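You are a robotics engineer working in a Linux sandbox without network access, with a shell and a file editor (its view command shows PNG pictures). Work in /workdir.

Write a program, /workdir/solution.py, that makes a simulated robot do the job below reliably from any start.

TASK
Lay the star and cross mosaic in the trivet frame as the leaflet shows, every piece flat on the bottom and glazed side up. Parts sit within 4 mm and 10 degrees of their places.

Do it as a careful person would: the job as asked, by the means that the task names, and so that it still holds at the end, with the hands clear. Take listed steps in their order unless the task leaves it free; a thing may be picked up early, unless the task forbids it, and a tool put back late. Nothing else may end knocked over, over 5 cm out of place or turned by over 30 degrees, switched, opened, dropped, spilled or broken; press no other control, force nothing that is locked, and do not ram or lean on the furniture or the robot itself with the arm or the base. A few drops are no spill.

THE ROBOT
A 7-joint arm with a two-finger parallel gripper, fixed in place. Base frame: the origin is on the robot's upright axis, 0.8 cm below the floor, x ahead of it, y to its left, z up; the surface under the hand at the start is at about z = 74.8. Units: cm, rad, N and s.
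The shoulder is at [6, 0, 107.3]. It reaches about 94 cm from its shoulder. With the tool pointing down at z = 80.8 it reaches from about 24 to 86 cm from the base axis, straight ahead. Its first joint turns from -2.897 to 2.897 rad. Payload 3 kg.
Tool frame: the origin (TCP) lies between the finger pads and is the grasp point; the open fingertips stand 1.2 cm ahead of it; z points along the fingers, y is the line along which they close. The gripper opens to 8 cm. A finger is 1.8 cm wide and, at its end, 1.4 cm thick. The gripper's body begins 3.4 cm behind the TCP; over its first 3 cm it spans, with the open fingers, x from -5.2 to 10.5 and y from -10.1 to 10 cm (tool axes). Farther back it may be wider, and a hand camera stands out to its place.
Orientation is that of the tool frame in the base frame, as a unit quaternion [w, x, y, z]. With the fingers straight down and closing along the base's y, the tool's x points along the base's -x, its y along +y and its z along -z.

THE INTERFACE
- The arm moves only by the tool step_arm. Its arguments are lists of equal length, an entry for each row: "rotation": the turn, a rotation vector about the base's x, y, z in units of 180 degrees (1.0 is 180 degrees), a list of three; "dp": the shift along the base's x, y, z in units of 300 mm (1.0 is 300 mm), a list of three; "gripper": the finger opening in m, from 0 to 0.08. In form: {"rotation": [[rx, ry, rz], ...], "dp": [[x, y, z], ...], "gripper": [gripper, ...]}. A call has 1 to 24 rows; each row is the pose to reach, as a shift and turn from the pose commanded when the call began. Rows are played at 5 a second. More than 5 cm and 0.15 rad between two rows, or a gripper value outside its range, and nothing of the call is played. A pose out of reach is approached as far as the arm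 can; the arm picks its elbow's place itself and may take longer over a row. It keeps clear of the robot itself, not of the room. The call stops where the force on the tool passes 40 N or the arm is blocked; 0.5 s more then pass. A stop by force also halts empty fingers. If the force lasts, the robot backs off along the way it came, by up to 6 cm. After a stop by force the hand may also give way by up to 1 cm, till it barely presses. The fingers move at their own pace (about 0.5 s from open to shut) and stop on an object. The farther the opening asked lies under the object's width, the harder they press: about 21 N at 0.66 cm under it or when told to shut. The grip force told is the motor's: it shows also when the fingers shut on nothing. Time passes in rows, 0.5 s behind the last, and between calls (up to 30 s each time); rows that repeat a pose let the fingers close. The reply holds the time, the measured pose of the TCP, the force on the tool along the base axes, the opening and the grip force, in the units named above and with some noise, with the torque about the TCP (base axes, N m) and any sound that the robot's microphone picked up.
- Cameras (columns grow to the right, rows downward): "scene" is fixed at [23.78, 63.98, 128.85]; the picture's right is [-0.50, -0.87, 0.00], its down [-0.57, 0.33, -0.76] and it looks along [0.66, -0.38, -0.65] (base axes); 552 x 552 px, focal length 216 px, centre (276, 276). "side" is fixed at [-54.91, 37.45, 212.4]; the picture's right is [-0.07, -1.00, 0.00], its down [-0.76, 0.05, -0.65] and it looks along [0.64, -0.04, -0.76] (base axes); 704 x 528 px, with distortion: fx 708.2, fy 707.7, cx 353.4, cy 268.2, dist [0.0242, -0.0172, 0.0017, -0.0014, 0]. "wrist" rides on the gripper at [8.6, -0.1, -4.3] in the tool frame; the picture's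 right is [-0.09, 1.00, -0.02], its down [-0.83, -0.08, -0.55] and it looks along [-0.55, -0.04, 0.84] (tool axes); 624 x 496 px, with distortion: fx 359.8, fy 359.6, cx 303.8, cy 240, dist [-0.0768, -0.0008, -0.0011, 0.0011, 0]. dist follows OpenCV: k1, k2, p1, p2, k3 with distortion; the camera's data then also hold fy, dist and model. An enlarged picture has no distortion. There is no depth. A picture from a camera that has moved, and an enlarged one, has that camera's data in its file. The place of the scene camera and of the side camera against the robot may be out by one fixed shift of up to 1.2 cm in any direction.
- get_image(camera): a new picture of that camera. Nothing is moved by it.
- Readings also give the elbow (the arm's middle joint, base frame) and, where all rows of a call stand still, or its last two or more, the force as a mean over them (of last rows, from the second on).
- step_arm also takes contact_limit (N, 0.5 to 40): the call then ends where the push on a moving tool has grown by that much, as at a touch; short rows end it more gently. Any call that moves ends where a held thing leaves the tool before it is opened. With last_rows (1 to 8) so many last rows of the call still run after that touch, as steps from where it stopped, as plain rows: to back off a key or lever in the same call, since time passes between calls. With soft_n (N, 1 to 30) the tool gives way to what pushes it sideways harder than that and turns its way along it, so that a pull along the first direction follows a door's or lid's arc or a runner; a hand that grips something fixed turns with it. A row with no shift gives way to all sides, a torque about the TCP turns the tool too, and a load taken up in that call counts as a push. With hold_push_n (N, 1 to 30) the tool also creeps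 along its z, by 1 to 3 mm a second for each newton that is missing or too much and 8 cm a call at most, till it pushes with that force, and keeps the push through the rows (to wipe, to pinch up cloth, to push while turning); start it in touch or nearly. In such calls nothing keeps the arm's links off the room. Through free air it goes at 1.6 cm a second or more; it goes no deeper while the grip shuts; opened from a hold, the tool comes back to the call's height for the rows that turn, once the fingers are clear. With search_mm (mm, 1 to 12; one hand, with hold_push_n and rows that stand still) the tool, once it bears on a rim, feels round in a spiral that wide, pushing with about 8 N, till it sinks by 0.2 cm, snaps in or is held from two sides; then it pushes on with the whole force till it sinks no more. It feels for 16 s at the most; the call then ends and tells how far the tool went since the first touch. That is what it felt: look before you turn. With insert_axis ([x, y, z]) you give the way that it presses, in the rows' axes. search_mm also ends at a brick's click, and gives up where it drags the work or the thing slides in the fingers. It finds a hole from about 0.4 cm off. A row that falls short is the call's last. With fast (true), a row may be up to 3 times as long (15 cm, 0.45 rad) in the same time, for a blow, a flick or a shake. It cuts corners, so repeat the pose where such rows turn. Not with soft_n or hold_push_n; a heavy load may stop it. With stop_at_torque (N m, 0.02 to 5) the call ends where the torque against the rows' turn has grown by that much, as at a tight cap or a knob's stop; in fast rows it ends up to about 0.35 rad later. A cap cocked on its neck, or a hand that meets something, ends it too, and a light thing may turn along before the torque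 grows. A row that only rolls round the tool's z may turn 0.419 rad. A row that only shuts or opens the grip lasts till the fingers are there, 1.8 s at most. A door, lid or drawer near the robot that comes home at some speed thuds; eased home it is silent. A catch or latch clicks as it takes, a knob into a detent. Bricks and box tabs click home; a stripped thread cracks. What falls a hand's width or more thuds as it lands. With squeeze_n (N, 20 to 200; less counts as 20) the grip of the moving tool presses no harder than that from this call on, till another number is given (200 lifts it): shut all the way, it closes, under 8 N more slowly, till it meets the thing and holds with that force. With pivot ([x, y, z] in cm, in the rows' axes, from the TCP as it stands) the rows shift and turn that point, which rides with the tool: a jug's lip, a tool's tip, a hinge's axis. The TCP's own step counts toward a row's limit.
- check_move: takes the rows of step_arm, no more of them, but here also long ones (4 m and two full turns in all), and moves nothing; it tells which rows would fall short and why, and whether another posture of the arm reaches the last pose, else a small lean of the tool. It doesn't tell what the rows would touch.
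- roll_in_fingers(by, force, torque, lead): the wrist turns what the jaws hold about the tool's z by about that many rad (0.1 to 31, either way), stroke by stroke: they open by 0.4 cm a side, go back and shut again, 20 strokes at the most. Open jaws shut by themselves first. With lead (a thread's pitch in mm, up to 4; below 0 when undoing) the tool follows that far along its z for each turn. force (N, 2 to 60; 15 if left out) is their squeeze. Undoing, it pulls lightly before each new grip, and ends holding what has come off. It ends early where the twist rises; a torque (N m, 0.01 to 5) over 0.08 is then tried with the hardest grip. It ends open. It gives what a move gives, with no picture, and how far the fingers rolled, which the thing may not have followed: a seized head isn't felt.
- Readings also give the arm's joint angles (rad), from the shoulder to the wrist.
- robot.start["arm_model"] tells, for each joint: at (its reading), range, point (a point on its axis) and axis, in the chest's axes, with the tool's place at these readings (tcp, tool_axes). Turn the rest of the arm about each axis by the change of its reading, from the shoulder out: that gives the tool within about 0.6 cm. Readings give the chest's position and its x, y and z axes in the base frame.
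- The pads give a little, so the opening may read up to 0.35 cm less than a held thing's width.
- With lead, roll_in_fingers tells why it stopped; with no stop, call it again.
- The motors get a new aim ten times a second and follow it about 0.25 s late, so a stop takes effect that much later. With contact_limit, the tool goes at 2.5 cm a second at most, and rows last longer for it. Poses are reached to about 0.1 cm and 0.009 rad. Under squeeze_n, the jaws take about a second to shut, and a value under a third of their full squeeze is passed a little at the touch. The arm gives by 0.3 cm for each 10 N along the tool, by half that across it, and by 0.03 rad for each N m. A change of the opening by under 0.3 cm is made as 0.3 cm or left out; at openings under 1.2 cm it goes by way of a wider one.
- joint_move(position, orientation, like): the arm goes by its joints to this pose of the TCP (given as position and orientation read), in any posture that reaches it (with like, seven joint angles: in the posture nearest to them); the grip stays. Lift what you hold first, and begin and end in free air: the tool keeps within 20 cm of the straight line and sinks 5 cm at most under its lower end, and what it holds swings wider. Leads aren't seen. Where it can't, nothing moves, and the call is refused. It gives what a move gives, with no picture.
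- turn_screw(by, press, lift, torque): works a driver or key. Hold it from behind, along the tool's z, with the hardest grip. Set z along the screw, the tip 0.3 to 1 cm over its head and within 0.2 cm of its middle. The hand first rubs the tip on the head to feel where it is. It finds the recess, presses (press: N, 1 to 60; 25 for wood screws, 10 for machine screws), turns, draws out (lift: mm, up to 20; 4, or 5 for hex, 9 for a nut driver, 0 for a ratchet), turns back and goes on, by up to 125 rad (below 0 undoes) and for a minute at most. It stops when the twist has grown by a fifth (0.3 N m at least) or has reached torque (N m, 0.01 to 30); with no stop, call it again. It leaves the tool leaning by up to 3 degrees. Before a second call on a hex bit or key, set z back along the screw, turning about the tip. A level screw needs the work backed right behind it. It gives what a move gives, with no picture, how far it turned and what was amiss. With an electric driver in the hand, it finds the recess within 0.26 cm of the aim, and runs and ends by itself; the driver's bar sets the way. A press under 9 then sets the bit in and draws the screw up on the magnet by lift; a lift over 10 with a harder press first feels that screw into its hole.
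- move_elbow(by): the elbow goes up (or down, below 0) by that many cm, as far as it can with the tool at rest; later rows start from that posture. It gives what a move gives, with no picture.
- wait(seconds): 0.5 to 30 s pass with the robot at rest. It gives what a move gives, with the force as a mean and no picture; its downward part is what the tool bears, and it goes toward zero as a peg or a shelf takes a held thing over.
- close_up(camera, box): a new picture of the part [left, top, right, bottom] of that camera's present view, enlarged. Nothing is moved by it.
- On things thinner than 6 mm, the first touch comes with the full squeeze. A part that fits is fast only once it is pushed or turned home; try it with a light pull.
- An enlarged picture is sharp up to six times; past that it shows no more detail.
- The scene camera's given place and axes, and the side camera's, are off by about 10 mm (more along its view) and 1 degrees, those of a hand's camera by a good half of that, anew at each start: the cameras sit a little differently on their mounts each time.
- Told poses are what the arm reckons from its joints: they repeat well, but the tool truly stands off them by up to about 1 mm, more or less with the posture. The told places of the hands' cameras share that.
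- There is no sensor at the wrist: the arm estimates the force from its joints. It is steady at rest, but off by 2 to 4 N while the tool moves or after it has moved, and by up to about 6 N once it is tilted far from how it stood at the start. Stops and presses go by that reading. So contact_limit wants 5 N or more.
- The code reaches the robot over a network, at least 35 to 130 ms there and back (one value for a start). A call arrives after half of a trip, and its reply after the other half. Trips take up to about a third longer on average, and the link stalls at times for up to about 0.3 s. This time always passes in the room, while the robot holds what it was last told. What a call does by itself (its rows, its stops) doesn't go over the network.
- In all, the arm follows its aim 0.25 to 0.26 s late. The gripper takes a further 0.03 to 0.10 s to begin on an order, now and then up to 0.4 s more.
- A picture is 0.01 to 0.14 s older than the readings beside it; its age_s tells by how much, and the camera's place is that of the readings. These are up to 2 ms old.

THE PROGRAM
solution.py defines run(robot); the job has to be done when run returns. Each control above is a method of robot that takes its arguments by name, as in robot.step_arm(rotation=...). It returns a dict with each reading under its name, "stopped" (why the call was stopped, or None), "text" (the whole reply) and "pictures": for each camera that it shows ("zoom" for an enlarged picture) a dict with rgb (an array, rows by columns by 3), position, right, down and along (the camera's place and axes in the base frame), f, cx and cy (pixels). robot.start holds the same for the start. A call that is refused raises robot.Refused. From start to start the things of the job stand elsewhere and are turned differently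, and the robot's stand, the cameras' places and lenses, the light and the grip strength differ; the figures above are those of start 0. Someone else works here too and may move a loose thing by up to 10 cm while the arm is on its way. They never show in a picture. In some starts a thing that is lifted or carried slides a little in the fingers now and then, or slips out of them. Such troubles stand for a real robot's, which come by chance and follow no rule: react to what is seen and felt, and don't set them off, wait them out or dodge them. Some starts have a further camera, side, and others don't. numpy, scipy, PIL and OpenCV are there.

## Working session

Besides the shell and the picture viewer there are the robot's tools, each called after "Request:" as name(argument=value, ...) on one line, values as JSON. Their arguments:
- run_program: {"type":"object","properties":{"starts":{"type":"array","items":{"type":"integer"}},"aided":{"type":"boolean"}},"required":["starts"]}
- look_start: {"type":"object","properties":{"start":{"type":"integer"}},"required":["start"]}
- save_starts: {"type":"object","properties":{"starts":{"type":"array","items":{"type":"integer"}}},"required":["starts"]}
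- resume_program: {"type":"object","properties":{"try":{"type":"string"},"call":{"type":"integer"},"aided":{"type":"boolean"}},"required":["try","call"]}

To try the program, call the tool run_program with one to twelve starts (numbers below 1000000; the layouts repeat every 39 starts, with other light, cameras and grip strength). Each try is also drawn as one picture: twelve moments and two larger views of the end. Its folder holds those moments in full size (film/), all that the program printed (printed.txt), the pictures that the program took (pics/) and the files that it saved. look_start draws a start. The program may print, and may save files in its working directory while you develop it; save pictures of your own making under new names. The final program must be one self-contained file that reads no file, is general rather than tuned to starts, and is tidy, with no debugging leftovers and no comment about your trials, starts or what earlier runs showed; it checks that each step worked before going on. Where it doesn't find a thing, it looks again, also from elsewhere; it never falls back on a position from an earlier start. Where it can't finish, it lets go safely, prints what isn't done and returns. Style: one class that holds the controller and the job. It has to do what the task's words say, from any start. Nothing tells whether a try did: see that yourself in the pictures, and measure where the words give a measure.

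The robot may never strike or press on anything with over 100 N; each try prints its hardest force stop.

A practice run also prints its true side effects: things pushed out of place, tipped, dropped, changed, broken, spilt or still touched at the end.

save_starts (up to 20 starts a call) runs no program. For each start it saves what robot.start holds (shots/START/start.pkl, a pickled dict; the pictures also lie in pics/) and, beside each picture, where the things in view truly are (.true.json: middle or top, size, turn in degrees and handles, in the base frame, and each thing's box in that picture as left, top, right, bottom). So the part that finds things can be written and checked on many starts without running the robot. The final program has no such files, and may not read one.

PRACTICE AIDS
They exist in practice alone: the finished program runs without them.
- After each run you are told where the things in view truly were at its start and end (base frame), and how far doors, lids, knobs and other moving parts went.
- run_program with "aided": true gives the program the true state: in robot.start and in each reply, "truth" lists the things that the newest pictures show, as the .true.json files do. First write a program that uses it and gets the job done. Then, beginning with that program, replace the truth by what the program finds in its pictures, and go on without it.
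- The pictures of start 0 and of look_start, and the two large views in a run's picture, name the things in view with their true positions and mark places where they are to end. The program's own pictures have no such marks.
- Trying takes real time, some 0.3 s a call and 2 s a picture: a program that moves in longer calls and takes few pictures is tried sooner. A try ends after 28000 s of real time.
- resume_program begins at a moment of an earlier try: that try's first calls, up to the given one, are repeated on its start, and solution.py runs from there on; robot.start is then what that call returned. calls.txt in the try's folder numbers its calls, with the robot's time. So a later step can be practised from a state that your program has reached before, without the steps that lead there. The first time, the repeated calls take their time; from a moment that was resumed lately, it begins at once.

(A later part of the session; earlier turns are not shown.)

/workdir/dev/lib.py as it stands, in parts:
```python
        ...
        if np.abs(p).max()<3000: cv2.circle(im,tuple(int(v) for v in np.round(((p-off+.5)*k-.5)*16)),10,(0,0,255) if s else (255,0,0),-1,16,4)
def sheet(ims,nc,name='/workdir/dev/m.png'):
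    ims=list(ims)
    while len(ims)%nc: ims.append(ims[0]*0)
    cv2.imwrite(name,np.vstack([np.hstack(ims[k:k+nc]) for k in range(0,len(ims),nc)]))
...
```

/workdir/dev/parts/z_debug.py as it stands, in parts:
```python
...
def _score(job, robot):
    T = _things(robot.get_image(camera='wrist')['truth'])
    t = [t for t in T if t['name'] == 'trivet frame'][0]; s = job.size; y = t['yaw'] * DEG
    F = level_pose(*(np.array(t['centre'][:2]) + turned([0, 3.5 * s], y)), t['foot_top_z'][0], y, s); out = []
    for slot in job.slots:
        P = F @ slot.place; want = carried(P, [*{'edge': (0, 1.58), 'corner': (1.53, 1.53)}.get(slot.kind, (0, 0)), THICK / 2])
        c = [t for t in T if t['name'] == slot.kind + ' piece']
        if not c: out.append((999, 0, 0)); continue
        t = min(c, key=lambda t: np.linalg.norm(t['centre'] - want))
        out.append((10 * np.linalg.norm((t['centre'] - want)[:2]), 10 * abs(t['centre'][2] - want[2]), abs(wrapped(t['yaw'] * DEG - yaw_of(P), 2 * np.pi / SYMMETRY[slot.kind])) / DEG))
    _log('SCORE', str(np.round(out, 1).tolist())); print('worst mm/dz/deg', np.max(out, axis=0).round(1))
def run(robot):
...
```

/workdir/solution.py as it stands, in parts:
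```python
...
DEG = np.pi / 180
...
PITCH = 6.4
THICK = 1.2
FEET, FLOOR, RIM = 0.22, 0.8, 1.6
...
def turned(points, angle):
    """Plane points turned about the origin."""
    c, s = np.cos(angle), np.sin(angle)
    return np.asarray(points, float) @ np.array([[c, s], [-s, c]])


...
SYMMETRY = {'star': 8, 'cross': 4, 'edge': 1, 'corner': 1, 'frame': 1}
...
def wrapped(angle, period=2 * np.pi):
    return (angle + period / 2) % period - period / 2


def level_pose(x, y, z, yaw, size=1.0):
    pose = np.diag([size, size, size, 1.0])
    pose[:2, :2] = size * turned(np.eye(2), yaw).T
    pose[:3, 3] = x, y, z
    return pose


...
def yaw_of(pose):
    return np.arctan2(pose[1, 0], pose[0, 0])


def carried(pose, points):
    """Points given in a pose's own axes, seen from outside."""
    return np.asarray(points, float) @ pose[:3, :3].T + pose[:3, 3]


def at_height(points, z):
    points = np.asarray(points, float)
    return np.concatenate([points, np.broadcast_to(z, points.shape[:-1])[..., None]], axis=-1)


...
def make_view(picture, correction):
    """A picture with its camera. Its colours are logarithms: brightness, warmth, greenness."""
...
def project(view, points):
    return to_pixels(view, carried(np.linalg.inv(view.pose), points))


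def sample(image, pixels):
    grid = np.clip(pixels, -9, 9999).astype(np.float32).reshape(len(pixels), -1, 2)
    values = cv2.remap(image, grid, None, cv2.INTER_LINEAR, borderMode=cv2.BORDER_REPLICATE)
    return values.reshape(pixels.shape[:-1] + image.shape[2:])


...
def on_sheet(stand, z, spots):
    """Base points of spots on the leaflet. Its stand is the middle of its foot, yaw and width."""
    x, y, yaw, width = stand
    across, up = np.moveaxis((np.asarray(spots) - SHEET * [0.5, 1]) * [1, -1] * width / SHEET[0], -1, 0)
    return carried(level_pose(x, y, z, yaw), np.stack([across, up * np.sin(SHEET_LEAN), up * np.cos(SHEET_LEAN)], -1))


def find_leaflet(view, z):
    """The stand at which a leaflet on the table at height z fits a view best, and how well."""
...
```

Request:
run_program(starts=[100,101,102,103,104,105,106,107,108,109,110,111], aided=false)

```text
start 100: the program ran to its end; ended at 648 s after 516 calls; force stops 0; side effects: none; picture: runs/035_start100/film.png
truly, at the start (base frame, cm): trivet frame middle [46.5, 35.4, 73.9], turned -40.0 degrees; corner piece middle [65.3, 44.3, 73.8], turned -96.0 degrees; edge piece middle [8.9, 64.9, 73.8], turned 70.0 degrees; star piece middle [59.3, 25.0, 73.8], turned 135.0 degrees; corner piece middle [23.7, 60.9, 73.8], turned -11.0 degrees; edge piece middle [50.3, 55.3, 73.8], turned -13.0 degrees; star piece middle [73.0, 23.9, 73.8], turned -35.0 degrees; corner piece middle [12.3, 57.6, 73.8], turned -109.0 degrees; edge piece middle [35.4, 52.8, 73.8], turned 124.0 degrees; star piece middle [24.9, 35.8, 73.8], turned -47.0 degrees; corner piece middle [58.4, 10.0, 73.8], turned -96.0 degrees; edge piece middle [13.7, 46.4, 73.8], turned 140.0 degrees; star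 piece middle [37.8, 74.9, 73.8], turned 31.0 degrees; cross piece middle [48.7, 22.5, 73.8], turned 163.0 degrees; leaflet middle [70.6, 59.8, 86.6], turned -48.0 degrees
truly, at the end (base frame, cm): trivet frame middle [46.5, 35.4, 73.9], turned -40.0 degrees; corner piece middle [48.2, 44.2, 74.5], turned -131.0 degrees; edge piece middle [51.6, 41.4, 74.5], turned 140.0 degrees; star piece middle [52.9, 38.2, 74.5], turned -175.0 degrees; corner piece middle [49.1, 31.6, 74.5], turned 50.0 degrees; edge piece middle [52.1, 35.0, 74.5], turned 50.0 degrees; star piece middle [48.3, 42.1, 74.5], turned 4.0 degrees; corner piece middle [55.1, 38.4, 74.5], turned 139.0 degrees; edge piece middle [45.7, 34.4, 74.5], turned -40.0 degrees; star piece middle [44.4, 37.6, 74.5], turned -40.0 degrees; corner piece middle [42.1, 37.4, 74.5], turned -41.0 degrees; edge piece middle [45.3, 40.8, 74.5], turned -131.0 degrees; star piece middle [49.0, 33.8, 74.5], turned -131.0 degrees; cross piece middle [48.6, 38.0, 74.5], turned 49.0 degrees; leaflet middle [70.6, 59.8, 86.6], turned -48.0 degrees
All pieces lie flat, at most 1.5 mm off their places.

start 101: the program ran to its end; ended at 582 s after 490 calls; force stops 0; side effects: none; picture: runs/035_start101/film.png
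truly, at the start (base frame, cm): trivet frame middle [63.3, 33.1, 75.7], turned -147.0 degrees; corner piece middle [39.2, 38.3, 75.5], turned 24.0 degrees; edge piece middle [32.7, 25.9, 75.5], turned 139.0 degrees; star piece middle [71.1, 11.1, 75.5], turned -44.0 degrees; corner piece middle [41.7, 54.1, 75.5], turned 6.0 degrees; edge piece middle [76.9, 19.7, 75.5], turned 52.0 degrees; star piece middle [21.5, 44.5, 75.5], turned -126.0 degrees; corner piece middle [55.9, 18.6, 75.5], turned -39.0 degrees; edge piece middle [57.1, 5.1, 75.5], turned 117.0 degrees; star piece middle [22.8, 56.6, 75.5], turned 49.0 degrees; corner piece middle [26.0, 49.4, 75.5], turned -46.0 degrees; edge piece middle [49.4, 24.5, 75.5], turned -18.0 degrees; star piece middle [66.1, 2.6, 75.5], turned 115.0 degrees; cross piece middle [48.7, 14.0, 75.5], turned -145.0 degrees
truly, at the end (base frame, cm): trivet frame middle [63.3, 33.1, 75.7], turned -147.0 degrees; corner piece middle [71.7, 28.9, 76.3], turned 123.0 degrees; edge piece middle [62.6, 34.2, 76.3], turned -147.0 degrees; star piece middle [64.2, 26.1, 76.3], turned -12.0 degrees; corner piece middle [63.8, 23.9, 76.3], turned 34.0 degrees; edge piece middle [61.3, 27.7, 76.3], turned -57.0 degrees; star piece middle [60.9, 31.2, 76.3], turned -102.0 degrees; corner piece middle [66.4, 36.9, 76.3], turned -147.0 degrees; edge piece middle [69.0, 32.9, 76.3], turned 123.0 degrees; star piece middle [66.0, 34.6, 76.3], turned 33.0 degrees; corner piece middle [58.6, 31.7, 76.3], turned -56.0 degrees; edge piece middle [67.7, 26.4, 76.3], turned 33.0 degrees; star piece middle [69.3, 29.4, 76.3], turned -12.0 degrees; cross piece middle [65.0, 30.3, 76.3], turned 123.0 degrees; leaflet middle [80.6, 51.1, 88.6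], turned -43.0 degrees
All pieces lie flat, at most 1.8 mm off their places.

start 102: the program ran to its end; ended at 630 s after 499 calls; force stops 0; side effects: none; picture: runs/035_start102/film.png
truly, at the start (base frame, cm): trivet frame middle [53.3, 34.4, 74.1], turned 151.0 degrees; corner piece middle [80.9, 24.4, 73.8], turned 60.0 degrees; edge piece middle [40.7, 46.0, 73.8], turned -42.0 degrees; star piece middle [28.7, 50.8, 73.8], turned -85.0 degrees; corner piece middle [48.1, 10.0, 73.8], turned -47.0 degrees; edge piece middle [51.5, 68.7, 73.8], turned -15.0 degrees; star piece middle [56.4, 4.3, 73.8], turned -112.0 degrees; corner piece middle [19.6, 37.2, 73.8], turned 126.0 degrees; edge piece middle [33.2, 33.7, 73.8], turned -142.0 degrees; star piece middle [30.2, 40.0, 73.8], turned -156.0 degrees; corner piece middle [39.5, 63.5, 73.8], turned 100.0 degrees; edge piece middle [67.2, 2.8, 73.8], turned -26.0 degrees; star piece middle [61.6, 13.4, 73.8], turned -136.0 degrees; cross piece middle [44.2, 15.0, 73.8], turned -147.0 degrees; number five tile middle [5.7, 58.5, 78.2], turned -30.0 degrees; leaflet middle [76.8, 48.4, 85.9], turned -44.0 degrees
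truly, at the end (base frame, cm): trivet frame middle [53.3, 34.4, 74.1], turned 151.0 degrees; corner piece middle [49.5, 38.1, 74.7], turned -119.0 degrees; edge piece middle [49.0, 26.6, 74.7], turned -29.0 degrees; star piece middle [56.0, 32.5, 74.7], turned -74.0 degrees; corner piece middle [58.3, 33.2, 74.7], turned 151.0 degrees; edge piece middle [53.9, 35.6, 74.7], turned 151.0 degrees; star piece middle [52.7, 26.5, 74.7], turned 16.0 degrees; corner piece middle [44.4, 29.1, 74.7], turned -28.0 degrees; edge piece middle [47.1, 33.6, 74.7], turned -119.0 degrees; star piece middle [46.9, 29.8, 74.7], turned -164.0 degrees; corner piece middle [53.5, 24.2, 74.7], turned 60.0 degrees; edge piece middle [55.7, 28.5, 74.7], turned 61.0 degrees; star piece middle [50.2, 35.7, 74.7], turned 151.0 degrees; cross piece middle [51.4, 31.1, 74.7], turned 151.0 degrees; leaflet middle [76.8, 48.4, 85.9], turned -44.0 degrees; number five tile middle [5.7, 58.5, 78.2], turned -30.0 degrees
All pieces lie flat, at most 1.8 mm off their places.

start 103: the program ran to its end; ended at 611 s after 505 calls; force stops 0; side effects: none; picture: runs/035_start103/film.png
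truly, at the start (base frame, cm): trivet frame middle [59.2, 11.3, 74.8], turned -33.0 degrees; corner piece middle [50.4, -4.8, 74.6], turned -54.0 degrees; edge piece middle [77.9, 9.9, 74.6], turned 20.0 degrees; star piece middle [49.1, 25.3, 74.6], turned 102.0 degrees; corner piece middle [39.0, 17.5, 74.6], turned -66.0 degrees; edge piece middle [42.4, 36.7, 74.6], turned -14.0 degrees; star piece middle [86.8, -7.7, 74.6], turned -48.0 degrees; corner piece middle [60.3, 38.3, 74.6], turned -16.0 degrees; edge piece middle [77.9, -5.5, 74.6], turned 94.0 degrees; star piece middle [58.9, 32.0, 74.6], turned 31.0 degrees; corner piece middle [67.8, -20.9, 74.6], turned -134.0 degrees; edge piece middle [62.8, -24.2, 74.6], turned 139.0 degrees; star piece middle [28.2, 39.1, 74.6], turned 109.0 degrees; cross piece middle [66.3, -11.2, 74.6], turned -103.0 degrees; number five tile middle [13.5, 45.2, 78.7], turned -52.0 degrees; thumb nut middle [22.5, 53.6, 74.7], turned -26.0 degrees
truly, at the end (base frame, cm): trivet frame middle [59.2, 11.3, 74.8], turned -33.0 degrees; corner piece middle [62.3, 7.7, 75.4], turned 57.0 degrees; edge piece middle [64.8, 11.5, 75.4], turned 57.0 degrees; star piece middle [56.7, 13.2, 75.4], turned 57.0 degrees; corner piece middle [54.6, 12.8, 75.4], turned -34.0 degrees; edge piece middle [58.4, 10.3, 75.4], turned -33.0 degrees; star piece middle [61.8, 9.9, 75.4], turned -168.0 degrees; corner piece middle [67.4, 15.5, 75.4], turned 147.0 degrees; edge piece middle [57.2, 16.6, 75.4], turned -122.0 degrees; star piece middle [65.2, 15.0, 75.4], turned -78.0 degrees; corner piece middle [59.6, 20.5, 75.4], turned -123.0 degrees; edge piece middle [63.5, 18.1, 75.4], turned 148.0 degrees; star piece middle [60.0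, 18.3, 75.4], turned -33.0 degrees; cross piece middle [61.0, 14.1, 75.4], turned 147.0 degrees; leaflet middle [85.8, 27.9, 86.8], turned -56.0 degrees
All pieces lie flat, at most 1.4 mm off their places.

start 104: the program ran to its end; ended at 574 s after 492 calls; force stops 0; side effects: none; picture: runs/035_start104/film.png
truly, at the start (base frame, cm): trivet frame middle [65.9, 15.9, 74.6], turned -65.0 degrees; corner piece middle [62.1, 49.5, 74.4], turned 144.0 degrees; edge piece middle [43.5, 13.9, 74.4], turned 148.0 degrees; star piece middle [89.0, 11.7, 74.4], turned -36.0 degrees; corner piece middle [90.0, -6.3, 74.4], turned 172.0 degrees; edge piece middle [63.3, -8.3, 74.4], turned -77.0 degrees; star piece middle [56.3, 2.1, 74.4], turned 4.0 degrees; corner piece middle [81.8, 22.7, 74.4], turned 35.0 degrees; edge piece middle [53.2, 10.5, 74.4], turned -57.0 degrees; star piece middle [56.3, 26.7, 74.4], turned 135.0 degrees; corner piece middle [79.5, -14.9, 74.4], turned -90.0 degrees; edge piece middle [76.2, -0.8, 74.4], turned -94.0 degrees; star piece middle [43.3, 38.2, 74.4], turned 122.0 degrees; cross piece middle [36.8, 29.1, 74.4], turned -49.0 degrees
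truly, at the end (base frame, cm): trivet frame middle [65.9, 15.9, 74.6], turned -65.0 degrees; corner piece middle [66.7, 11.3, 75.2], turned 26.0 degrees; edge piece middle [72.9, 19.3, 75.2], turned 115.0 degrees; star piece middle [72.9, 15.9, 75.2], turned -155.0 degrees; corner piece middle [71.1, 23.4, 75.2], turned -155.0 degrees; edge piece middle [70.9, 13.2, 75.2], turned 26.0 degrees; star piece middle [67.5, 13.2, 75.2], turned -110.0 degrees; corner piece middle [74.9, 15.0, 75.2], turned 115.0 degrees; edge piece middle [66.9, 21.4, 75.2], turned -155.0 degrees; star piece middle [64.9, 18.7, 75.2], turned 160.0 degrees; corner piece middle [62.8, 19.5, 75.2], turned -64.0 degrees; edge piece middle [64.8, 15.3, 75.2], turned -65.0 degrees; star piece middle [70.3, 21.3, 75.2], turned -20.0 degrees; cross piece middle [68.9, 17.3, 75.2], turned 25.0 degrees; leaflet middle [94.4, 34.3, 87.3], turned -54.0 degrees
All pieces lie flat, at most 1.3 mm off their places.

start 105: the program ran to its end; ended at 574 s after 496 calls; force stops 0; side effects: none; picture: runs/035_start105/film.png
truly, at the start (base frame, cm): trivet frame middle [61.8, 13.8, 75.6], turned -56.0 degrees; corner piece middle [56.3, -6.3, 75.4], turned 157.0 degrees; edge piece middle [29.5, 30.5, 75.4], turned -158.0 degrees; star piece middle [68.6, 0.4, 75.4], turned -40.0 degrees; corner piece middle [61.9, -16.5, 75.4], turned 139.0 degrees; edge piece middle [74.0, -5.5, 75.4], turned 65.0 degrees; star piece middle [82.4, 5.3, 75.4], turned 51.0 degrees; corner piece middle [44.8, 51.0, 75.4], turned -46.0 degrees; edge piece middle [72.4, -20.6, 75.4], turned -48.0 degrees; star piece middle [63.5, 35.1, 75.4], turned -97.0 degrees; corner piece middle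 [45.8, 11.4, 75.4], turned 174.0 degrees; edge piece middle [30.9, 39.9, 75.4], turned 6.0 degrees; star piece middle [33.4, 22.3, 75.4], turned 40.0 degrees; cross piece middle [45.4, 27.2, 75.4], turned 146.0 degrees
truly, at the end (base frame, cm): trivet frame middle [61.8, 13.8, 75.6], turned -56.0 degrees; corner piece middle [71.3, 14.4, 76.2], turned 124.0 degrees; edge piece middle [68.7, 18.4, 76.2], turned 123.0 degrees; star piece middle [60.2, 16.6, 76.2], turned -146.0 degrees; corner piece middle [65.9, 22.4, 76.2], turned -146.0 degrees; edge piece middle [67.3, 11.8, 76.2], turned 34.0 degrees; star piece middle [65.4, 20.2, 76.2], turned 79.0 degrees; corner piece middle [58.0, 17.1, 76.2], turned -55.0 degrees; edge piece middle [60.7, 13.1, 76.2], turned -56.0 degrees; star piece middle [69.0, 14.9, 76.2], turned -101.0 degrees; corner piece middle [63.3, 9.1, 76.2], turned 34.0 degrees; edge piece middle [62.0, 19.7, 76.2], turned -146.0 degrees; star piece middle [63.8, 11.4, 76.2], turned -101.0 degrees; cross piece middle [64.6, 15.7, 76.2], turned -146.0 degrees; leaflet middle [90.4, 30.8, 87.8], turned -45.0 degrees
All pieces lie flat, at most 1.5 mm off their places.

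start 106: the program ran to its end; ended at 586 s after 489 calls; force stops 0; side effects: none; picture: runs/035_start106/film.png
truly, at the start (base frame, cm): trivet frame middle [59.5, 14.1, 75.5], turned -55.0 degrees; corner piece middle [57.6, 42.2, 75.3], turned 171.0 degrees; edge piece middle [44.7, 23.0, 75.3], turned 51.0 degrees; star piece middle [36.2, 14.6, 75.3], turned 42.0 degrees; corner piece middle [46.4, 6.4, 75.3], turned 133.0 degrees; edge piece middle [81.4, -10.2, 75.3], turned 24.0 degrees; star piece middle [82.3, 5.0, 75.3], turned 27.0 degrees; corner piece middle [40.6, 23.5, 75.3], turned -88.0 degrees; edge piece middle [88.2, 10.7, 75.3], turned -148.0 degrees; star piece middle [29.4, 31.6, 75.3], turned 58.0 degrees; corner piece middle [56.2, -4.9, 75.3], turned 64.0 degrees; edge piece middle [71.2, 28.8, 75.3], turned 107.0 degrees; star piece middle [47.9, 38.5, 75.3], turned 35.0 degrees; cross piece middle [39.2, 45.8, 75.3], turned -168.0 degrees
truly, at the end (base frame, cm): trivet frame middle [59.5, 14.1, 75.5], turned -55.0 degrees; corner piece middle [61.2, 9.1, 76.1], turned 36.0 degrees; edge piece middle [65.5, 11.9, 76.1], turned 35.0 degrees; star piece middle [67.2, 15.3, 76.1], turned -55.0 degrees; corner piece middle [63.8, 23.3, 76.1], turned -145.0 degrees; edge piece middle [58.4, 13.3, 76.1], turned -55.0 degrees; star piece middle [61.7, 11.6, 76.1], turned -10.0 degrees; corner piece middle [55.4, 17.4, 76.1], turned -55.0 degrees; edge piece middle [66.7, 19.1, 76.1], turned 125.0 degrees; star piece middle [57.8, 17.0, 76.1], turned 35.0 degrees; corner piece middle [69.6, 14.9, 76.1], turned 125.0 degrees; edge piece middle [59.6, 20.4, 76.1], turned -145.0 degrees; star piece middle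 [63.3, 20.8, 76.1], turned -100.0 degrees; cross piece middle [62.5, 16.2, 76.1], turned -145.0 degrees; leaflet middle [90.8, 36.0, 87.0], turned -51.0 degrees
All pieces lie flat, at most 0.9 mm off their places.

start 107: the program ran to its end; ended at 583 s after 495 calls; force stops 0; side effects: none; picture: runs/035_start107/film.png
truly, at the start (base frame, cm): trivet frame middle [40.6, 56.5, 75.8], turned -47.0 degrees; corner piece middle [15.7, 62.5, 75.6], turned 179.0 degrees; edge piece middle [29.3, 75.1, 75.6], turned 116.0 degrees; star piece middle [2.1, 72.0, 75.6], turned 151.0 degrees; corner piece middle [29.4, 43.6, 75.6], turned -160.0 degrees; edge piece middle [34.5, 32.7, 75.6], turned 58.0 degrees; star piece middle [70.8, 42.2, 75.6], turned 143.0 degrees; corner piece middle [24.6, 41.6, 75.6], turned 27.0 degrees; edge piece middle [17.5, 76.2, 75.6], turned 113.0 degrees; star piece middle [61.1, 53.0, 75.6], turned -146.0 degrees; corner piece middle [46.1, 22.4, 75.6], turned -126.0 degrees; edge piece middle [44.4, 38.4, 75.6], turned -114.0 degrees; star piece middle [21.3, 48.7, 75.6], turned 96.0 degrees; cross piece middle [12.7, 70.7, 75.6], turned 176.0 degrees
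truly, at the end (base frame, cm): trivet frame middle [40.6, 56.5, 75.8], turned -47.0 degrees; corner piece middle [43.6, 66.4, 76.4], turned -137.0 degrees; edge piece middle [47.2, 62.6, 76.4], turned 134.0 degrees; star piece middle [48.2, 58.9, 76.4], turned 133.0 degrees; corner piece middle [50.7, 58.8, 76.4], turned 134.0 degrees; edge piece middle [39.7, 62.9, 76.4], turned -136.0 degrees; star piece middle [43.2, 54.2, 76.4], turned -137.0 degrees; corner piece middle [43.2, 51.6, 76.4], turned 44.0 degrees; edge piece middle [39.6, 55.5, 76.4], turned -47.0 degrees; star piece middle [38.4, 59.1, 76.4], turned -136.0 degrees; corner piece middle [36.0, 59.3, 76.4], turned -46.0 degrees; edge piece middle [46.9, 55.2, 76.4], turned 43.0 degrees; star piece middle [43.4, 63.9, 76.4], turned 134.0 degrees; cross piece middle [43.3, 59.0, 76.4], turned -136.0 degrees; leaflet middle [53.1, 82.2, 88.8], turned -44.0 degrees
All pieces lie flat, at most 1.5 mm off their places.

start 108: the program ran to its end; ended at 650 s after 511 calls; force stops 0; side effects: none; picture: runs/035_start108/film.png
truly, at the start (base frame, cm): trivet frame middle [59.6, 14.3, 74.2], turned -63.0 degrees; corner piece middle [80.1, 7.3, 74.0], turned -8.0 degrees; edge piece middle [40.2, 41.5, 74.0], turned -2.0 degrees; star piece middle [41.5, 23.4, 74.0], turned 158.0 degrees; corner piece middle [74.5, -10.0, 74.0], turned -24.0 degrees; edge piece middle [86.4, 0.0, 74.0], turned -145.0 degrees; star piece middle [63.1, -7.5, 74.0], turned -90.0 degrees; corner piece middle [33.6, 20.5, 74.0], turned 8.0 degrees; edge piece middle [73.8, 2.2, 74.0], turned -120.0 degrees; star piece middle [51.0, 39.7, 74.0], turned 63.0 degrees; corner piece middle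 [44.8, 29.8, 74.0], turned 100.0 degrees; edge piece middle [60.5, 32.5, 74.0], turned 66.0 degrees; star piece middle [57.9, 49.9, 74.0], turned 46.0 degrees; cross piece middle [70.8, -17.5, 74.0], turned 109.0 degrees; number five tile middle [20.4, 51.7, 78.5], turned -35.0 degrees; sprig tile middle [14.2, 56.1, 78.5], turned -35.0 degrees
truly, at the end (base frame, cm): trivet frame middle [59.6, 14.3, 74.2], turned -63.0 degrees; corner piece middle [68.8, 13.8, 74.8], turned 118.0 degrees; edge piece middle [58.5, 13.7, 74.8], turned -63.0 degrees; star piece middle [58.5, 17.1, 74.8], turned 117.0 degrees; corner piece middle [56.3, 17.9, 74.8], turned -63.0 degrees; edge piece middle [66.6, 18.0, 74.8], turned 117.0 degrees; star piece middle [61.3, 11.7, 74.8], turned -108.0 degrees; corner piece middle [64.5, 22.0, 74.8], turned -153.0 degrees; edge piece middle [60.4, 19.9, 74.8], turned -153.0 degrees; star piece middle [66.7, 14.5, 74.8], turned -62.0 degrees; corner piece middle [60.6, 9.7, 74.8], turned 28.0 degrees; edge piece middle [64.7, 11.7, 74.8], turned 28.0 degrees; star piece middle [63.8, 19.9, 74.8], turned 73.0 degrees; cross piece middle [62.5, 15.8, 74.8], turned 117.0 degrees; leaflet middle [87.7, 36.5, 87.8], turned -50.0 degrees
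All pieces lie flat, at most 1.4 mm off their places.

start 109: the program ran to its end; ended at 582 s after 482 calls; force stops 0; side effects: none; picture: runs/035_start109/film.png
truly, at the start (base frame, cm): trivet frame middle [52.4, -25.0, 75.6], turned -86.0 degrees; corner piece middle [38.9, -19.0, 75.4], turned -63.0 degrees; edge piece middle [37.0, -4.4, 75.4], turned -137.0 degrees; star piece middle [68.9, -39.4, 75.4], turned -177.0 degrees; corner piece middle [44.5, 7.6, 75.4], turned 36.0 degrees; edge piece middle [46.6, -6.1, 75.4], turned 132.0 degrees; star piece middle [63.5, -12.3, 75.4], turned 82.0 degrees; corner piece middle [34.4, -16.8, 75.4], turned 49.0 degrees; edge piece middle [69.6, -8.4, 75.4], turned -21.0 degrees; star piece middle [50.4, -61.2, 75.4], turned -29.0 degrees; corner piece middle [61.1, -53.6, 75.4], turned -117.0 degrees; edge piece middle [55.8, -51.4, 75.4], turned 26.0 degrees; star piece middle [41.7, -9.1, 75.4], turned -82.0 degrees; cross piece middle [54.1, -40.3, 75.4], turned -85.0 degrees
truly, at the end (base frame, cm): trivet frame middle [52.5, -25.0, 75.6], turned -86.0 degrees; corner piece middle [50.9, -20.5, 76.2], turned -87.0 degrees; edge piece middle [55.4, -20.3, 76.2], turned -177.0 degrees; star piece middle [58.9, -27.6, 76.2], turned -87.0 degrees; corner piece middle [51.5, -29.5, 76.2], turned 4.0 degrees; edge piece middle [60.0, -24.5, 76.2], turned 93.0 degrees; star piece middle [52.9, -27.9, 76.2], turned 4.0 degrees; corner piece middle [60.5, -29.0, 76.2], turned 93.0 degrees; edge piece middle [56.1, -29.3, 76.2], turned 3.0 degrees; star piece middle [52.5, -22.0, 76.2], turned -41.0 degrees; corner piece middle [59.9, -20.1, 76.2], turned -176.0 degrees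; edge piece middle [51.2, -25.1, 76.2], turned -86.0 degrees; star piece middle [58.4, -21.7, 76.2], turned 4.0 degrees; cross piece middle [55.7, -24.7, 76.2], turned -176.0 degrees; leaflet middle [89.2, -27.1, 88.2], turned -84.0 degrees
All pieces lie flat, at most 1.7 mm off their places.

start 110: the program ran to its end; ended at 641 s after 519 calls; force stops 0; side effects: none; picture: runs/035_start110/film.png
truly, at the start (base frame, cm): trivet frame middle [62.5, 22.4, 74.8], turned -43.0 degrees; corner piece middle [77.6, -3.3, 74.6], turned 15.0 degrees; edge piece middle [75.7, 2.5, 74.6], turned -24.0 degrees; star piece middle [57.0, 41.1, 74.6], turned 28.0 degrees; corner piece middle [74.5, -18.1, 74.6], turned -90.0 degrees; edge piece middle [49.6, 46.2, 74.6], turned -106.0 degrees; star piece middle [59.9, 0.2, 74.6], turned -140.0 degrees; corner piece middle [78.8, 20.2, 74.6], turned 101.0 degrees; edge piece middle [33.2, 22.7, 74.6], turned 107.0 degrees; star piece middle [34.7, 50.5, 74.6], turned 129.0 degrees; corner piece middle [75.1, 14.4, 74.6], turned 175.0 degrees; edge piece middle [92.3, 2.4, 74.6], turned -169.0 degrees; star piece middle [39.3, 39.9, 74.6], turned 108.0 degrees; cross piece middle [31.2, 36.6, 74.6], turned 92.0 degrees
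truly, at the end (base frame, cm): trivet frame middle [62.6, 22.4, 74.8], turned -43.0 degrees; corner piece middle [58.0, 24.8, 75.4], turned -44.0 degrees; edge piece middle [61.4, 28.4, 75.4], turned -134.0 degrees; star piece middle [60.3, 24.8, 75.4], turned 47.0 degrees; corner piece middle [64.8, 32.0, 75.4], turned -134.0 degrees; edge piece middle [61.6, 21.4, 75.4], turned -43.0 degrees; star piece middle [64.8, 29.6, 75.4], turned -178.0 degrees; corner piece middle [72.0, 25.3, 75.4], turned 136.0 degrees; edge piece middle [68.6, 21.8, 75.4], turned 47.0 degrees; star piece middle [69.6, 25.1, 75.4], turned 136.0 degrees; corner piece middle [65.2, 18.0, 75.4], turned 47.0 degrees; edge piece middle [68.3, 28.6, 75.4], turned 136.0 degrees; star piece middle [65.1, 20.4, 75.4], turned 92.0 degrees; cross piece middle [65.0, 25.0, 75.4], turned 47.0 degrees; leaflet middle [82.5, 45.3, 86.9], turned -52.0 degrees
All pieces lie flat, at most 1.0 mm off their places.

start 111: the program ran to its end; ended at 805 s after 736 calls; force stops 0; side effects: none; picture: runs/035_start111/film.png
truly, at the start (base frame, cm): trivet frame middle [61.2, 18.3, 75.5], turned -32.0 degrees; corner piece middle [54.2, 53.0, 75.3], turned -13.0 degrees; edge piece middle [79.7, -3.0, 75.3], turned -159.0 degrees; star piece middle [46.3, 10.4, 75.3], turned -48.0 degrees; corner piece middle [77.0, -16.1, 75.3], turned -43.0 degrees; edge piece middle [33.9, 31.4, 75.3], turned 174.0 degrees; star piece middle [67.4, -6.9, 75.3], turned -169.0 degrees; corner piece middle [46.4, 21.6, 75.3], turned 14.0 degrees; edge piece middle [45.4, 41.3, 75.3], turned -114.0 degrees; star piece middle [59.6, 39.3, 75.3], turned 166.0 degrees; corner piece middle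 [84.0, 15.4, 75.3], turned -67.0 degrees; edge piece middle [68.4, 5.4, 75.3], turned -157.0 degrees; star piece middle [75.8, 29.1, 75.3], turned -56.0 degrees; cross piece middle [35.8, 19.6, 75.3], turned 162.0 degrees; number five tile middle [18.7, 51.4, 79.5], turned -13.0 degrees; sprig tile middle [11.5, 53.2, 79.5], turned -13.0 degrees
truly, at the end (base frame, cm): trivet frame middle [61.2, 18.3, 75.5], turned -32.0 degrees; corner piece middle [64.7, 14.6, 76.1], turned 57.0 degrees; edge piece middle [67.3, 18.8, 76.1], turned 58.0 degrees; star piece middle [67.6, 22.4, 76.1], turned 57.0 degrees; corner piece middle [56.4, 19.8, 76.1], turned -32.0 degrees; edge piece middle [65.9, 25.5, 76.1], turned 148.0 degrees; star piece middle [64.2, 16.9, 76.1], turned -167.0 degrees; corner piece middle [61.7, 28.2, 76.1], turned -122.0 degrees; edge piece middle [60.5, 17.2, 76.1], turned -32.0 degrees; star piece middle [58.7, 20.3, 76.1], turned 147.0 degrees; corner piece middle [69.9, 22.9, 76.1], turned 147.0 degrees; edge piece middle [59.0, 23.9, 76.1], turned -123.0 degrees; star piece middle [62.1, 25.8, 76.1], turned -77.0 degrees; cross piece middle [63.1, 21.3, 76.1], turned 147.0 degrees; leaflet middle [84.8, 43.8, 88.5], turned -38.0 degrees
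All pieces lie flat, at most 2.0 mm off their places.
```

Request:
save_starts(starts=[100,101,102,103,104,105,106,107,108,109,110,111])

```text
shots/100: start.pkl, pics/000_scene.true.json, pics/000_wrist.true.json, pics/000_side.true.json
shots/101: start.pkl, pics/000_scene.true.json, pics/000_wrist.true.json, pics/000_side.true.json
shots/102: start.pkl, pics/000_scene.true.json, pics/000_wrist.true.json, pics/000_side.true.json
shots/103: start.pkl, pics/000_scene.true.json, pics/000_wrist.true.json, pics/000_side.true.json
shots/104: start.pkl, pics/000_scene.true.json, pics/000_wrist.true.json, pics/000_side.true.json
shots/105: start.pkl, pics/000_scene.true.json, pics/000_wrist.true.json, pics/000_side.true.json
shots/106: start.pkl, pics/000_scene.true.json, pics/000_wrist.true.json, pics/000_side.true.json
shots/107: start.pkl, pics/000_scene.true.json, pics/000_wrist.true.json, pics/000_side.true.json
shots/108: start.pkl, pics/000_scene.true.json, pics/000_wrist.true.json, pics/000_side.true.json
shots/109: start.pkl, pics/000_scene.true.json, pics/000_wrist.true.json, pics/000_side.true.json
shots/110: start.pkl, pics/000_scene.true.json, pics/000_wrist.true.json, pics/000_side.true.json
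shots/111: start.pkl, pics/000_scene.true.json, pics/000_wrist.true.json, pics/000_side.true.json
```

```bash
cd /workdir && ls runs/035_start100 runs/035_start100/film; ls runs/035_start100/pics | wc -l;  ls runs/035_start100/pics | head -20; ls runs/035_start100/pics | tail -40 | tr '\n' ' '; cat dev/colours.py
```

```text
runs/035_start100:
calls.txt
film
film.png
pics
printed.txt
solution.py

runs/035_start100/film:
00_0s.png
01_28s.png
02_54s.png
03_99s.png
04_124s.png
05_156s.png
06_199s.png
07_252s.png
08_313s.png
09_435s.png
10_536s.png
11_648s.png
270
000_scene.json
000_scene.png
000_side.json
000_side.png
000_wrist.json
000_wrist.png
003_wrist.json
003_wrist.png
007_wrist.json
007_wrist.png
011_wrist.json
011_wrist.png
014_wrist.json
014_wrist.png
019_wrist.json
019_wrist.png
023_wrist.json
023_wrist.png
033_wrist.json
033_wrist.png
541_zoom.json 541_zoom.png 542_zoom.json 542_zoom.png 543_zoom.json 543_zoom.png 544_zoom.json 544_zoom.png 545_zoom.json 545_zoom.png 546_zoom.json 546_zoom.png 549_wrist.json 549_wrist.png 550_zoom.json 550_zoom.png 551_zoom.json 551_zoom.png 552_zoom.json 552_zoom.png 553_zoom.json 553_zoom.png 554_zoom.json 554_zoom.png 555_zoom.json 555_zoom.png 556_zoom.json 556_zoom.png 557_zoom.json 557_zoom.png 558_zoom.json 558_zoom.png 559_zoom.json 559_zoom.png 560_zoom.json 560_zoom.png 561_zoom.json 561_zoom.png 562_zoom.json 562_zoom.png # colours.py RUNPREFIX: the leaflet's last figure beside the finished mosaic, handle down
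exec(open('/workdir/dev/show.py').read())
ims=[]
for run in sorted(sum((glob.glob('runs/%s_*'%a) for a in sys.argv[1:]),[])):
    P,S=loadrun(run[5:]); best=None
    g=np.dstack(np.meshgrid(np.linspace(0,90,252),np.linspace(0,64,180))); pts=on_sheet(S['leaflet'],S['table'],g)
    p=max(P[:4],key=lambda p:in_sight(vw(p).hidden,project(vw(p),pts)).mean()); a=sample(p['picture']['rgb'],project(vw(p),pts))
    g=np.dstack(np.meshgrid(np.linspace(-8.5,8.5,130),np.linspace(8.5,-15,180))); pts=carried(S['frame'],at_height(g,2))
    p=[p for p in P if p['picture']['f']<500][-1]; b=sample(p['picture']['rgb'],project(vw(p),pts))
    im=np.hstack([a,b])[...,::-1].copy(); cv2.putText(im,run[14:],(255,172),0,0.6,(0,0,255),2); ims.append(im)
sheet(ims,4)
```

```bash
cd /workdir && cat > dev/ends035.txt <<'E'
100 F 46.5 35.4 73.9 -40 c 48.2 44.2 74.5 -131 e 51.6 41.4 74.5 140 s 52.9 38.2 74.5 -175 c 49.1 31.6 74.5 50 e 52.1 35.0 74.5 50 s 48.3 42.1 74.5 4 c 55.1 38.4 74.5 139 e 45.7 34.4 74.5 -40 s 44.4 37.6 74.5 -40 c 42.1 37.4 74.5 -41 e 45.3 40.8 74.5 -131 s 49.0 33.8 74.5 -131 x 48.6 38.0 74.5 49
101 F 63.3 33.1 75.7 -147 c 71.7 28.9 76.3 123 e 62.6 34.2 76.3 -147 s 64.2 26.1 76.3 -12 c 63.8 23.9 76.3 34 e 61.3 27.7 76.3 -57 s 60.9 31.2 76.3 -102 c 66.4 36.9 76.3 -147 e 69.0 32.9 76.3 123 s 66.0 34.6 76.3 33 c 58.6 31.7 76.3 -56 e 67.7 26.4 76.3 33 s 69.3 29.4 76.3 -12 x 65.0 30.3 76.3 123
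102 F 53.3 34.4 74.1 151 c 49.5 38.1 74.7 -119 e 49.0 26.6 74.7 -29 s 56.0 32.5 74.7 -74 c 58.3 33.2 74.7 151 e 53.9 35.6 74.7 151 s 52.7 26.5 74.7 16 c 44.4 29.1 74.7 -28 e 47.1 33.6 74.7 -119 s 46.9 29.8 74.7 -164 c 53.5 24.2 74.7 60 e 55.7 28.5 74.7 61 s 50.2 35.7 74.7 151 x 51.4 31.1 74.7 151
103 F 59.2 11.3 74.8 -33 c 62.3 7.7 75.4 57 e 64.8 11.5 75.4 57 s 56.7 13.2 75.4 57 c 54.6 12.8 75.4 -34 e 58.4 10.3 75.4 -33 s 61.8 9.9 75.4 -168 c 67.4 15.5 75.4 147 e 57.2 16.6 75.4 -122 s 65.2 15.0 75.4 -78 c 59.6 20.5 75.4 -123 e 63.5 18.1 75.4 148 s 60.0 18.3 75.4 -33 x 61.0 14.1 75.4 147
104 F 65.9 15.9 74.6 -65 c 66.7 11.3 75.2 26 e 72.9 19.3 75.2 115 s 72.9 15.9 75.2 -155 c 71.1 23.4 75.2 -155 e 70.9 13.2 75.2 26 s 67.5 13.2 75.2 -110 c 74.9 15.0 75.2 115 e 66.9 21.4 75.2 -155 s 64.9 18.7 75.2 160 c 62.8 19.5 75.2 -64 e 64.8 15.3 75.2 -65 s 70.3 21.3 75.2 -20 x 68.9 17.3 75.2 25
105 F 61.8 13.8 75.6 -56 c 71.3 14.4 76.2 124 e 68.7 18.4 76.2 123 s 60.2 16.6 76.2 -146 c 65.9 22.4 76.2 -146 e 67.3 11.8 76.2 34 s 65.4 20.2 76.2 79 c 58.0 17.1 76.2 -55 e 60.7 13.1 76.2 -56 s 69.0 14.9 76.2 -101 c 63.3 9.1 76.2 34 e 62.0 19.7 76.2 -146 s 63.8 11.4 76.2 -101 x 64.6 15.7 76.2 -146
106 F 59.5 14.1 75.5 -55 c 61.2 9.1 76.1 36 e 65.5 11.9 76.1 35 s 67.2 15.3 76.1 -55 c 63.8 23.3 76.1 -145 e 58.4 13.3 76.1 -55 s 61.7 11.6 76.1 -10 c 55.4 17.4 76.1 -55 e 66.7 19.1 76.1 125 s 57.8 17.0 76.1 35 c 69.6 14.9 76.1 125 e 59.6 20.4 76.1 -145 s 63.3 20.8 76.1 -100 x 62.5 16.2 76.1 -145
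107 F 40.6 56.5 75.8 -47 c 43.6 66.4 76.4 -137 e 47.2 62.6 76.4 134 s 48.2 58.9 76.4 133 c 50.7 58.8 76.4 134 e 39.7 62.9 76.4 -136 s 43.2 54.2 76.4 -137 c 43.2 51.6 76.4 44 e 39.6 55.5 76.4 -47 s 38.4 59.1 76.4 -136 c 36.0 59.3 76.4 -46 e 46.9 55.2 76.4 43 s 43.4 63.9 76.4 134 x 43.3 59.0 76.4 -136
108 F 59.6 14.3 74.2 -63 c 68.8 13.8 74.8 118 e 58.5 13.7 74.8 -63 s 58.5 17.1 74.8 117 c 56.3 17.9 74.8 -63 e 66.6 18.0 74.8 117 s 61.3 11.7 74.8 -108 c 64.5 22.0 74.8 -153 e 60.4 19.9 74.8 -153 s 66.7 14.5 74.8 -62 c 60.6 9.7 74.8 28 e 64.7 11.7 74.8 28 s 63.8 19.9 74.8 73 x 62.5 15.8 74.8 117
109 F 52.5 -25.0 75.6 -86 c 50.9 -20.5 76.2 -87 e 55.4 -20.3 76.2 -177 s 58.9 -27.6 76.2 -87 c 51.5 -29.5 76.2 4 e 60.0 -24.5 76.2 93 s 52.9 -27.9 76.2 4 c 60.5 -29.0 76.2 93 e 56.1 -29.3 76.2 3 s 52.5 -22.0 76.2 -41 c 59.9 -20.1 76.2 -176 e 51.2 -25.1 76.2 -86 s 58.4 -21.7 76.2 4 x 55.7 -24.7 76.2 -176
110 F 62.6 22.4 74.8 -43 c 58.0 24.8 75.4 -44 e 61.4 28.4 75.4 -134 s 60.3 24.8 75.4 47 c 64.8 32.0 75.4 -134 e 61.6 21.4 75.4 -43 s 64.8 29.6 75.4 -178 c 72.0 25.3 75.4 136 e 68.6 21.8 75.4 47 s 69.6 25.1 75.4 136 c 65.2 18.0 75.4 47 e 68.3 28.6 75.4 136 s 65.1 20.4 75.4 92 x 65.0 25.0 75.4 47
111 F 61.2 18.3 75.5 -32 c 64.7 14.6 76.1 57 e 67.3 18.8 76.1 58 s 67.6 22.4 76.1 57 c 56.4 19.8 76.1 -32 e 65.9 25.5 76.1 148 s 64.2 16.9 76.1 -167 c 61.7 28.2 76.1 -122 e 60.5 17.2 76.1 -32 s 58.7 20.3 76.1 147 c 69.9 22.9 76.1 147 e 59.0 23.9 76.1 -123 s 62.1 25.8 76.1 -77 x 63.1 21.3 76.1 147
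E
cat > dev/ends.py <<'E'
# ends.py RUNPREFIX: true end errors from dev/endsNNN.txt, and leaflet beside mosaic -> dev/m.png
import sys, json, glob
sys.path.insert(0,'/workdir')
from solution import *
R=sys.argv[1]; ims=[]
def things(T): return T['things'] if isinstance(T,dict) else T
for line in open(f'/workdir/dev/ends{R}.txt'):
    w=line.split(); st=w[0]; items=[(w[i],np.array(w[i+1:i+5],float)) for i in range(1,len(w),5)]
    t=[t for f in glob.glob(f'/workdir/shots/{st}/pics/*.true.json') for t in things(json.load(open(f))) if t['name']=='trivet frame'][0]
    s=t['size'][1]/22.4; f=items[0][1]; y=f[3]*DEG
    F=level_pose(*(f[:2]+turned([0,3.5*s],y)),f[2]-0.8*s,y,s); q=np.arange(4)*90*DEG
    slots=[('c','corner',turned([-PITCH,-PITCH],a),a) for a in q]+[('e','edge',turned([0,-PITCH],a),a) for a in q]+[('s','star',turned([3.2,3.2],a),0) for a in q]+[('x','cross',(0,0),0)]
    out=[]
    for k,kind,spot,a in slots:
        P=F@level_pose(*spot,FLOOR,a); want=carried(P,[*{'edge':(0,1.58),'corner':(1.53,1.53)}.get(kind,(0,0)),THICK/2])
        v=min((v for kk,v in items if kk==k),key=lambda v:np.linalg.norm(v[:3]-want))
        out.append((10*np.linalg.norm((v[:3]-want)[:2]),10*abs(v[2]-want[2]),abs(wrapped(v[3]*DEG-yaw_of(P),2*np.pi/SYMMETRY[kind]))/DEG))
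    print(st,'scale %.3f'%s,'worst mm/dz/deg',np.max(out,axis=0).round(1))
    pics=sorted(glob.glob(f'/workdir/runs/{R}_start{st}/pics/*_wrist.png'),key=lambda p:int(p.split('/')[-1].split('_')[0]))
    def load(p):
        d=json.load(open(p[:-4]+'.json')); d['rgb']=cv2.imread(p)[...,::-1]; return d
    early=[load(p) for p in pics[1:8]]; d=max(early,key=lambda d:d['along'][2]); v=make_view(d,np.eye(4))
    stand,_=find_leaflet(v,F[2,3]); g=np.dstack(np.meshgrid(np.linspace(0,90,338),np.linspace(0,64,240)))
    a=sample(np.ascontiguousarray(d['rgb']),project(v,on_sheet(stand,F[2,3],g)))
    d=load(pics[-1]); v=make_view(d,np.eye(4)); g=np.dstack(np.meshgrid(np.linspace(-8.5,8.5,174),np.linspace(8.5,-15,240)))
    b=sample(np.ascontiguousarray(d['rgb']),project(v,carried(F,at_height(g,2))))
    im=np.hstack([a,b])[...,::-1].copy(); cv2.putText(im,st,(342,230),0,0.6,(0,0,255),2); ims.append(im)
while len(ims)%3: ims.append(0*ims[0])
cv2.imwrite('/workdir/dev/m.png',np.vstack([np.hstack(ims[i:i+3]) for i in range(0,len(ims),3)]))
E
cat runs/035_start100/pics/003_wrist.json | head -c 700; echo; python dev/ends.py 035
```

```text
{"position": [40.5, 39.31, 116.45], "right": [-0.6903, 0.7235, 0.0135], "down": [0.7017, 0.6647, 0.2568], "along": [0.1767, 0.1867, -0.9664], "f": 328.5, "cx": 320.0, "cy": 245.2, "fy": 328.5, "dist": [-0.0765, 0.0283, -0.0006, -0.0002, 0], "model": "radial", "age_s": 0.033}
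100 scale 0.938 worst mm/dz/deg [2.1 0.4 1. ]
101 scale 0.960 worst mm/dz/deg [1.8 0.2 1. ]
102 scale 1.058 worst mm/dz/deg [3.3 0.3 1. ]
103 scale 0.955 worst mm/dz/deg [1.4 0.3 1. ]
104 scale 0.938 worst mm/dz/deg [1.3 0.4 1. ]
105 scale 0.991 worst mm/dz/deg [1.4 0.1 1. ]
106 scale 1.054 worst mm/dz/deg [1.7 0.3 1. ]
107 scale 1.080 worst mm/dz/deg [1.7 0.5 1. ]
108 scale 0.951 worst mm/dz/deg [1.3 0.3 1. ]
109 scale 0.924 worst mm/dz/deg [1.7 0.5 1. ]
110 scale 1.018 worst mm/dz/deg [1.4 0.1 1. ]
111 scale 1.013 worst mm/dz/deg [2.4 0.1 1. ]
```

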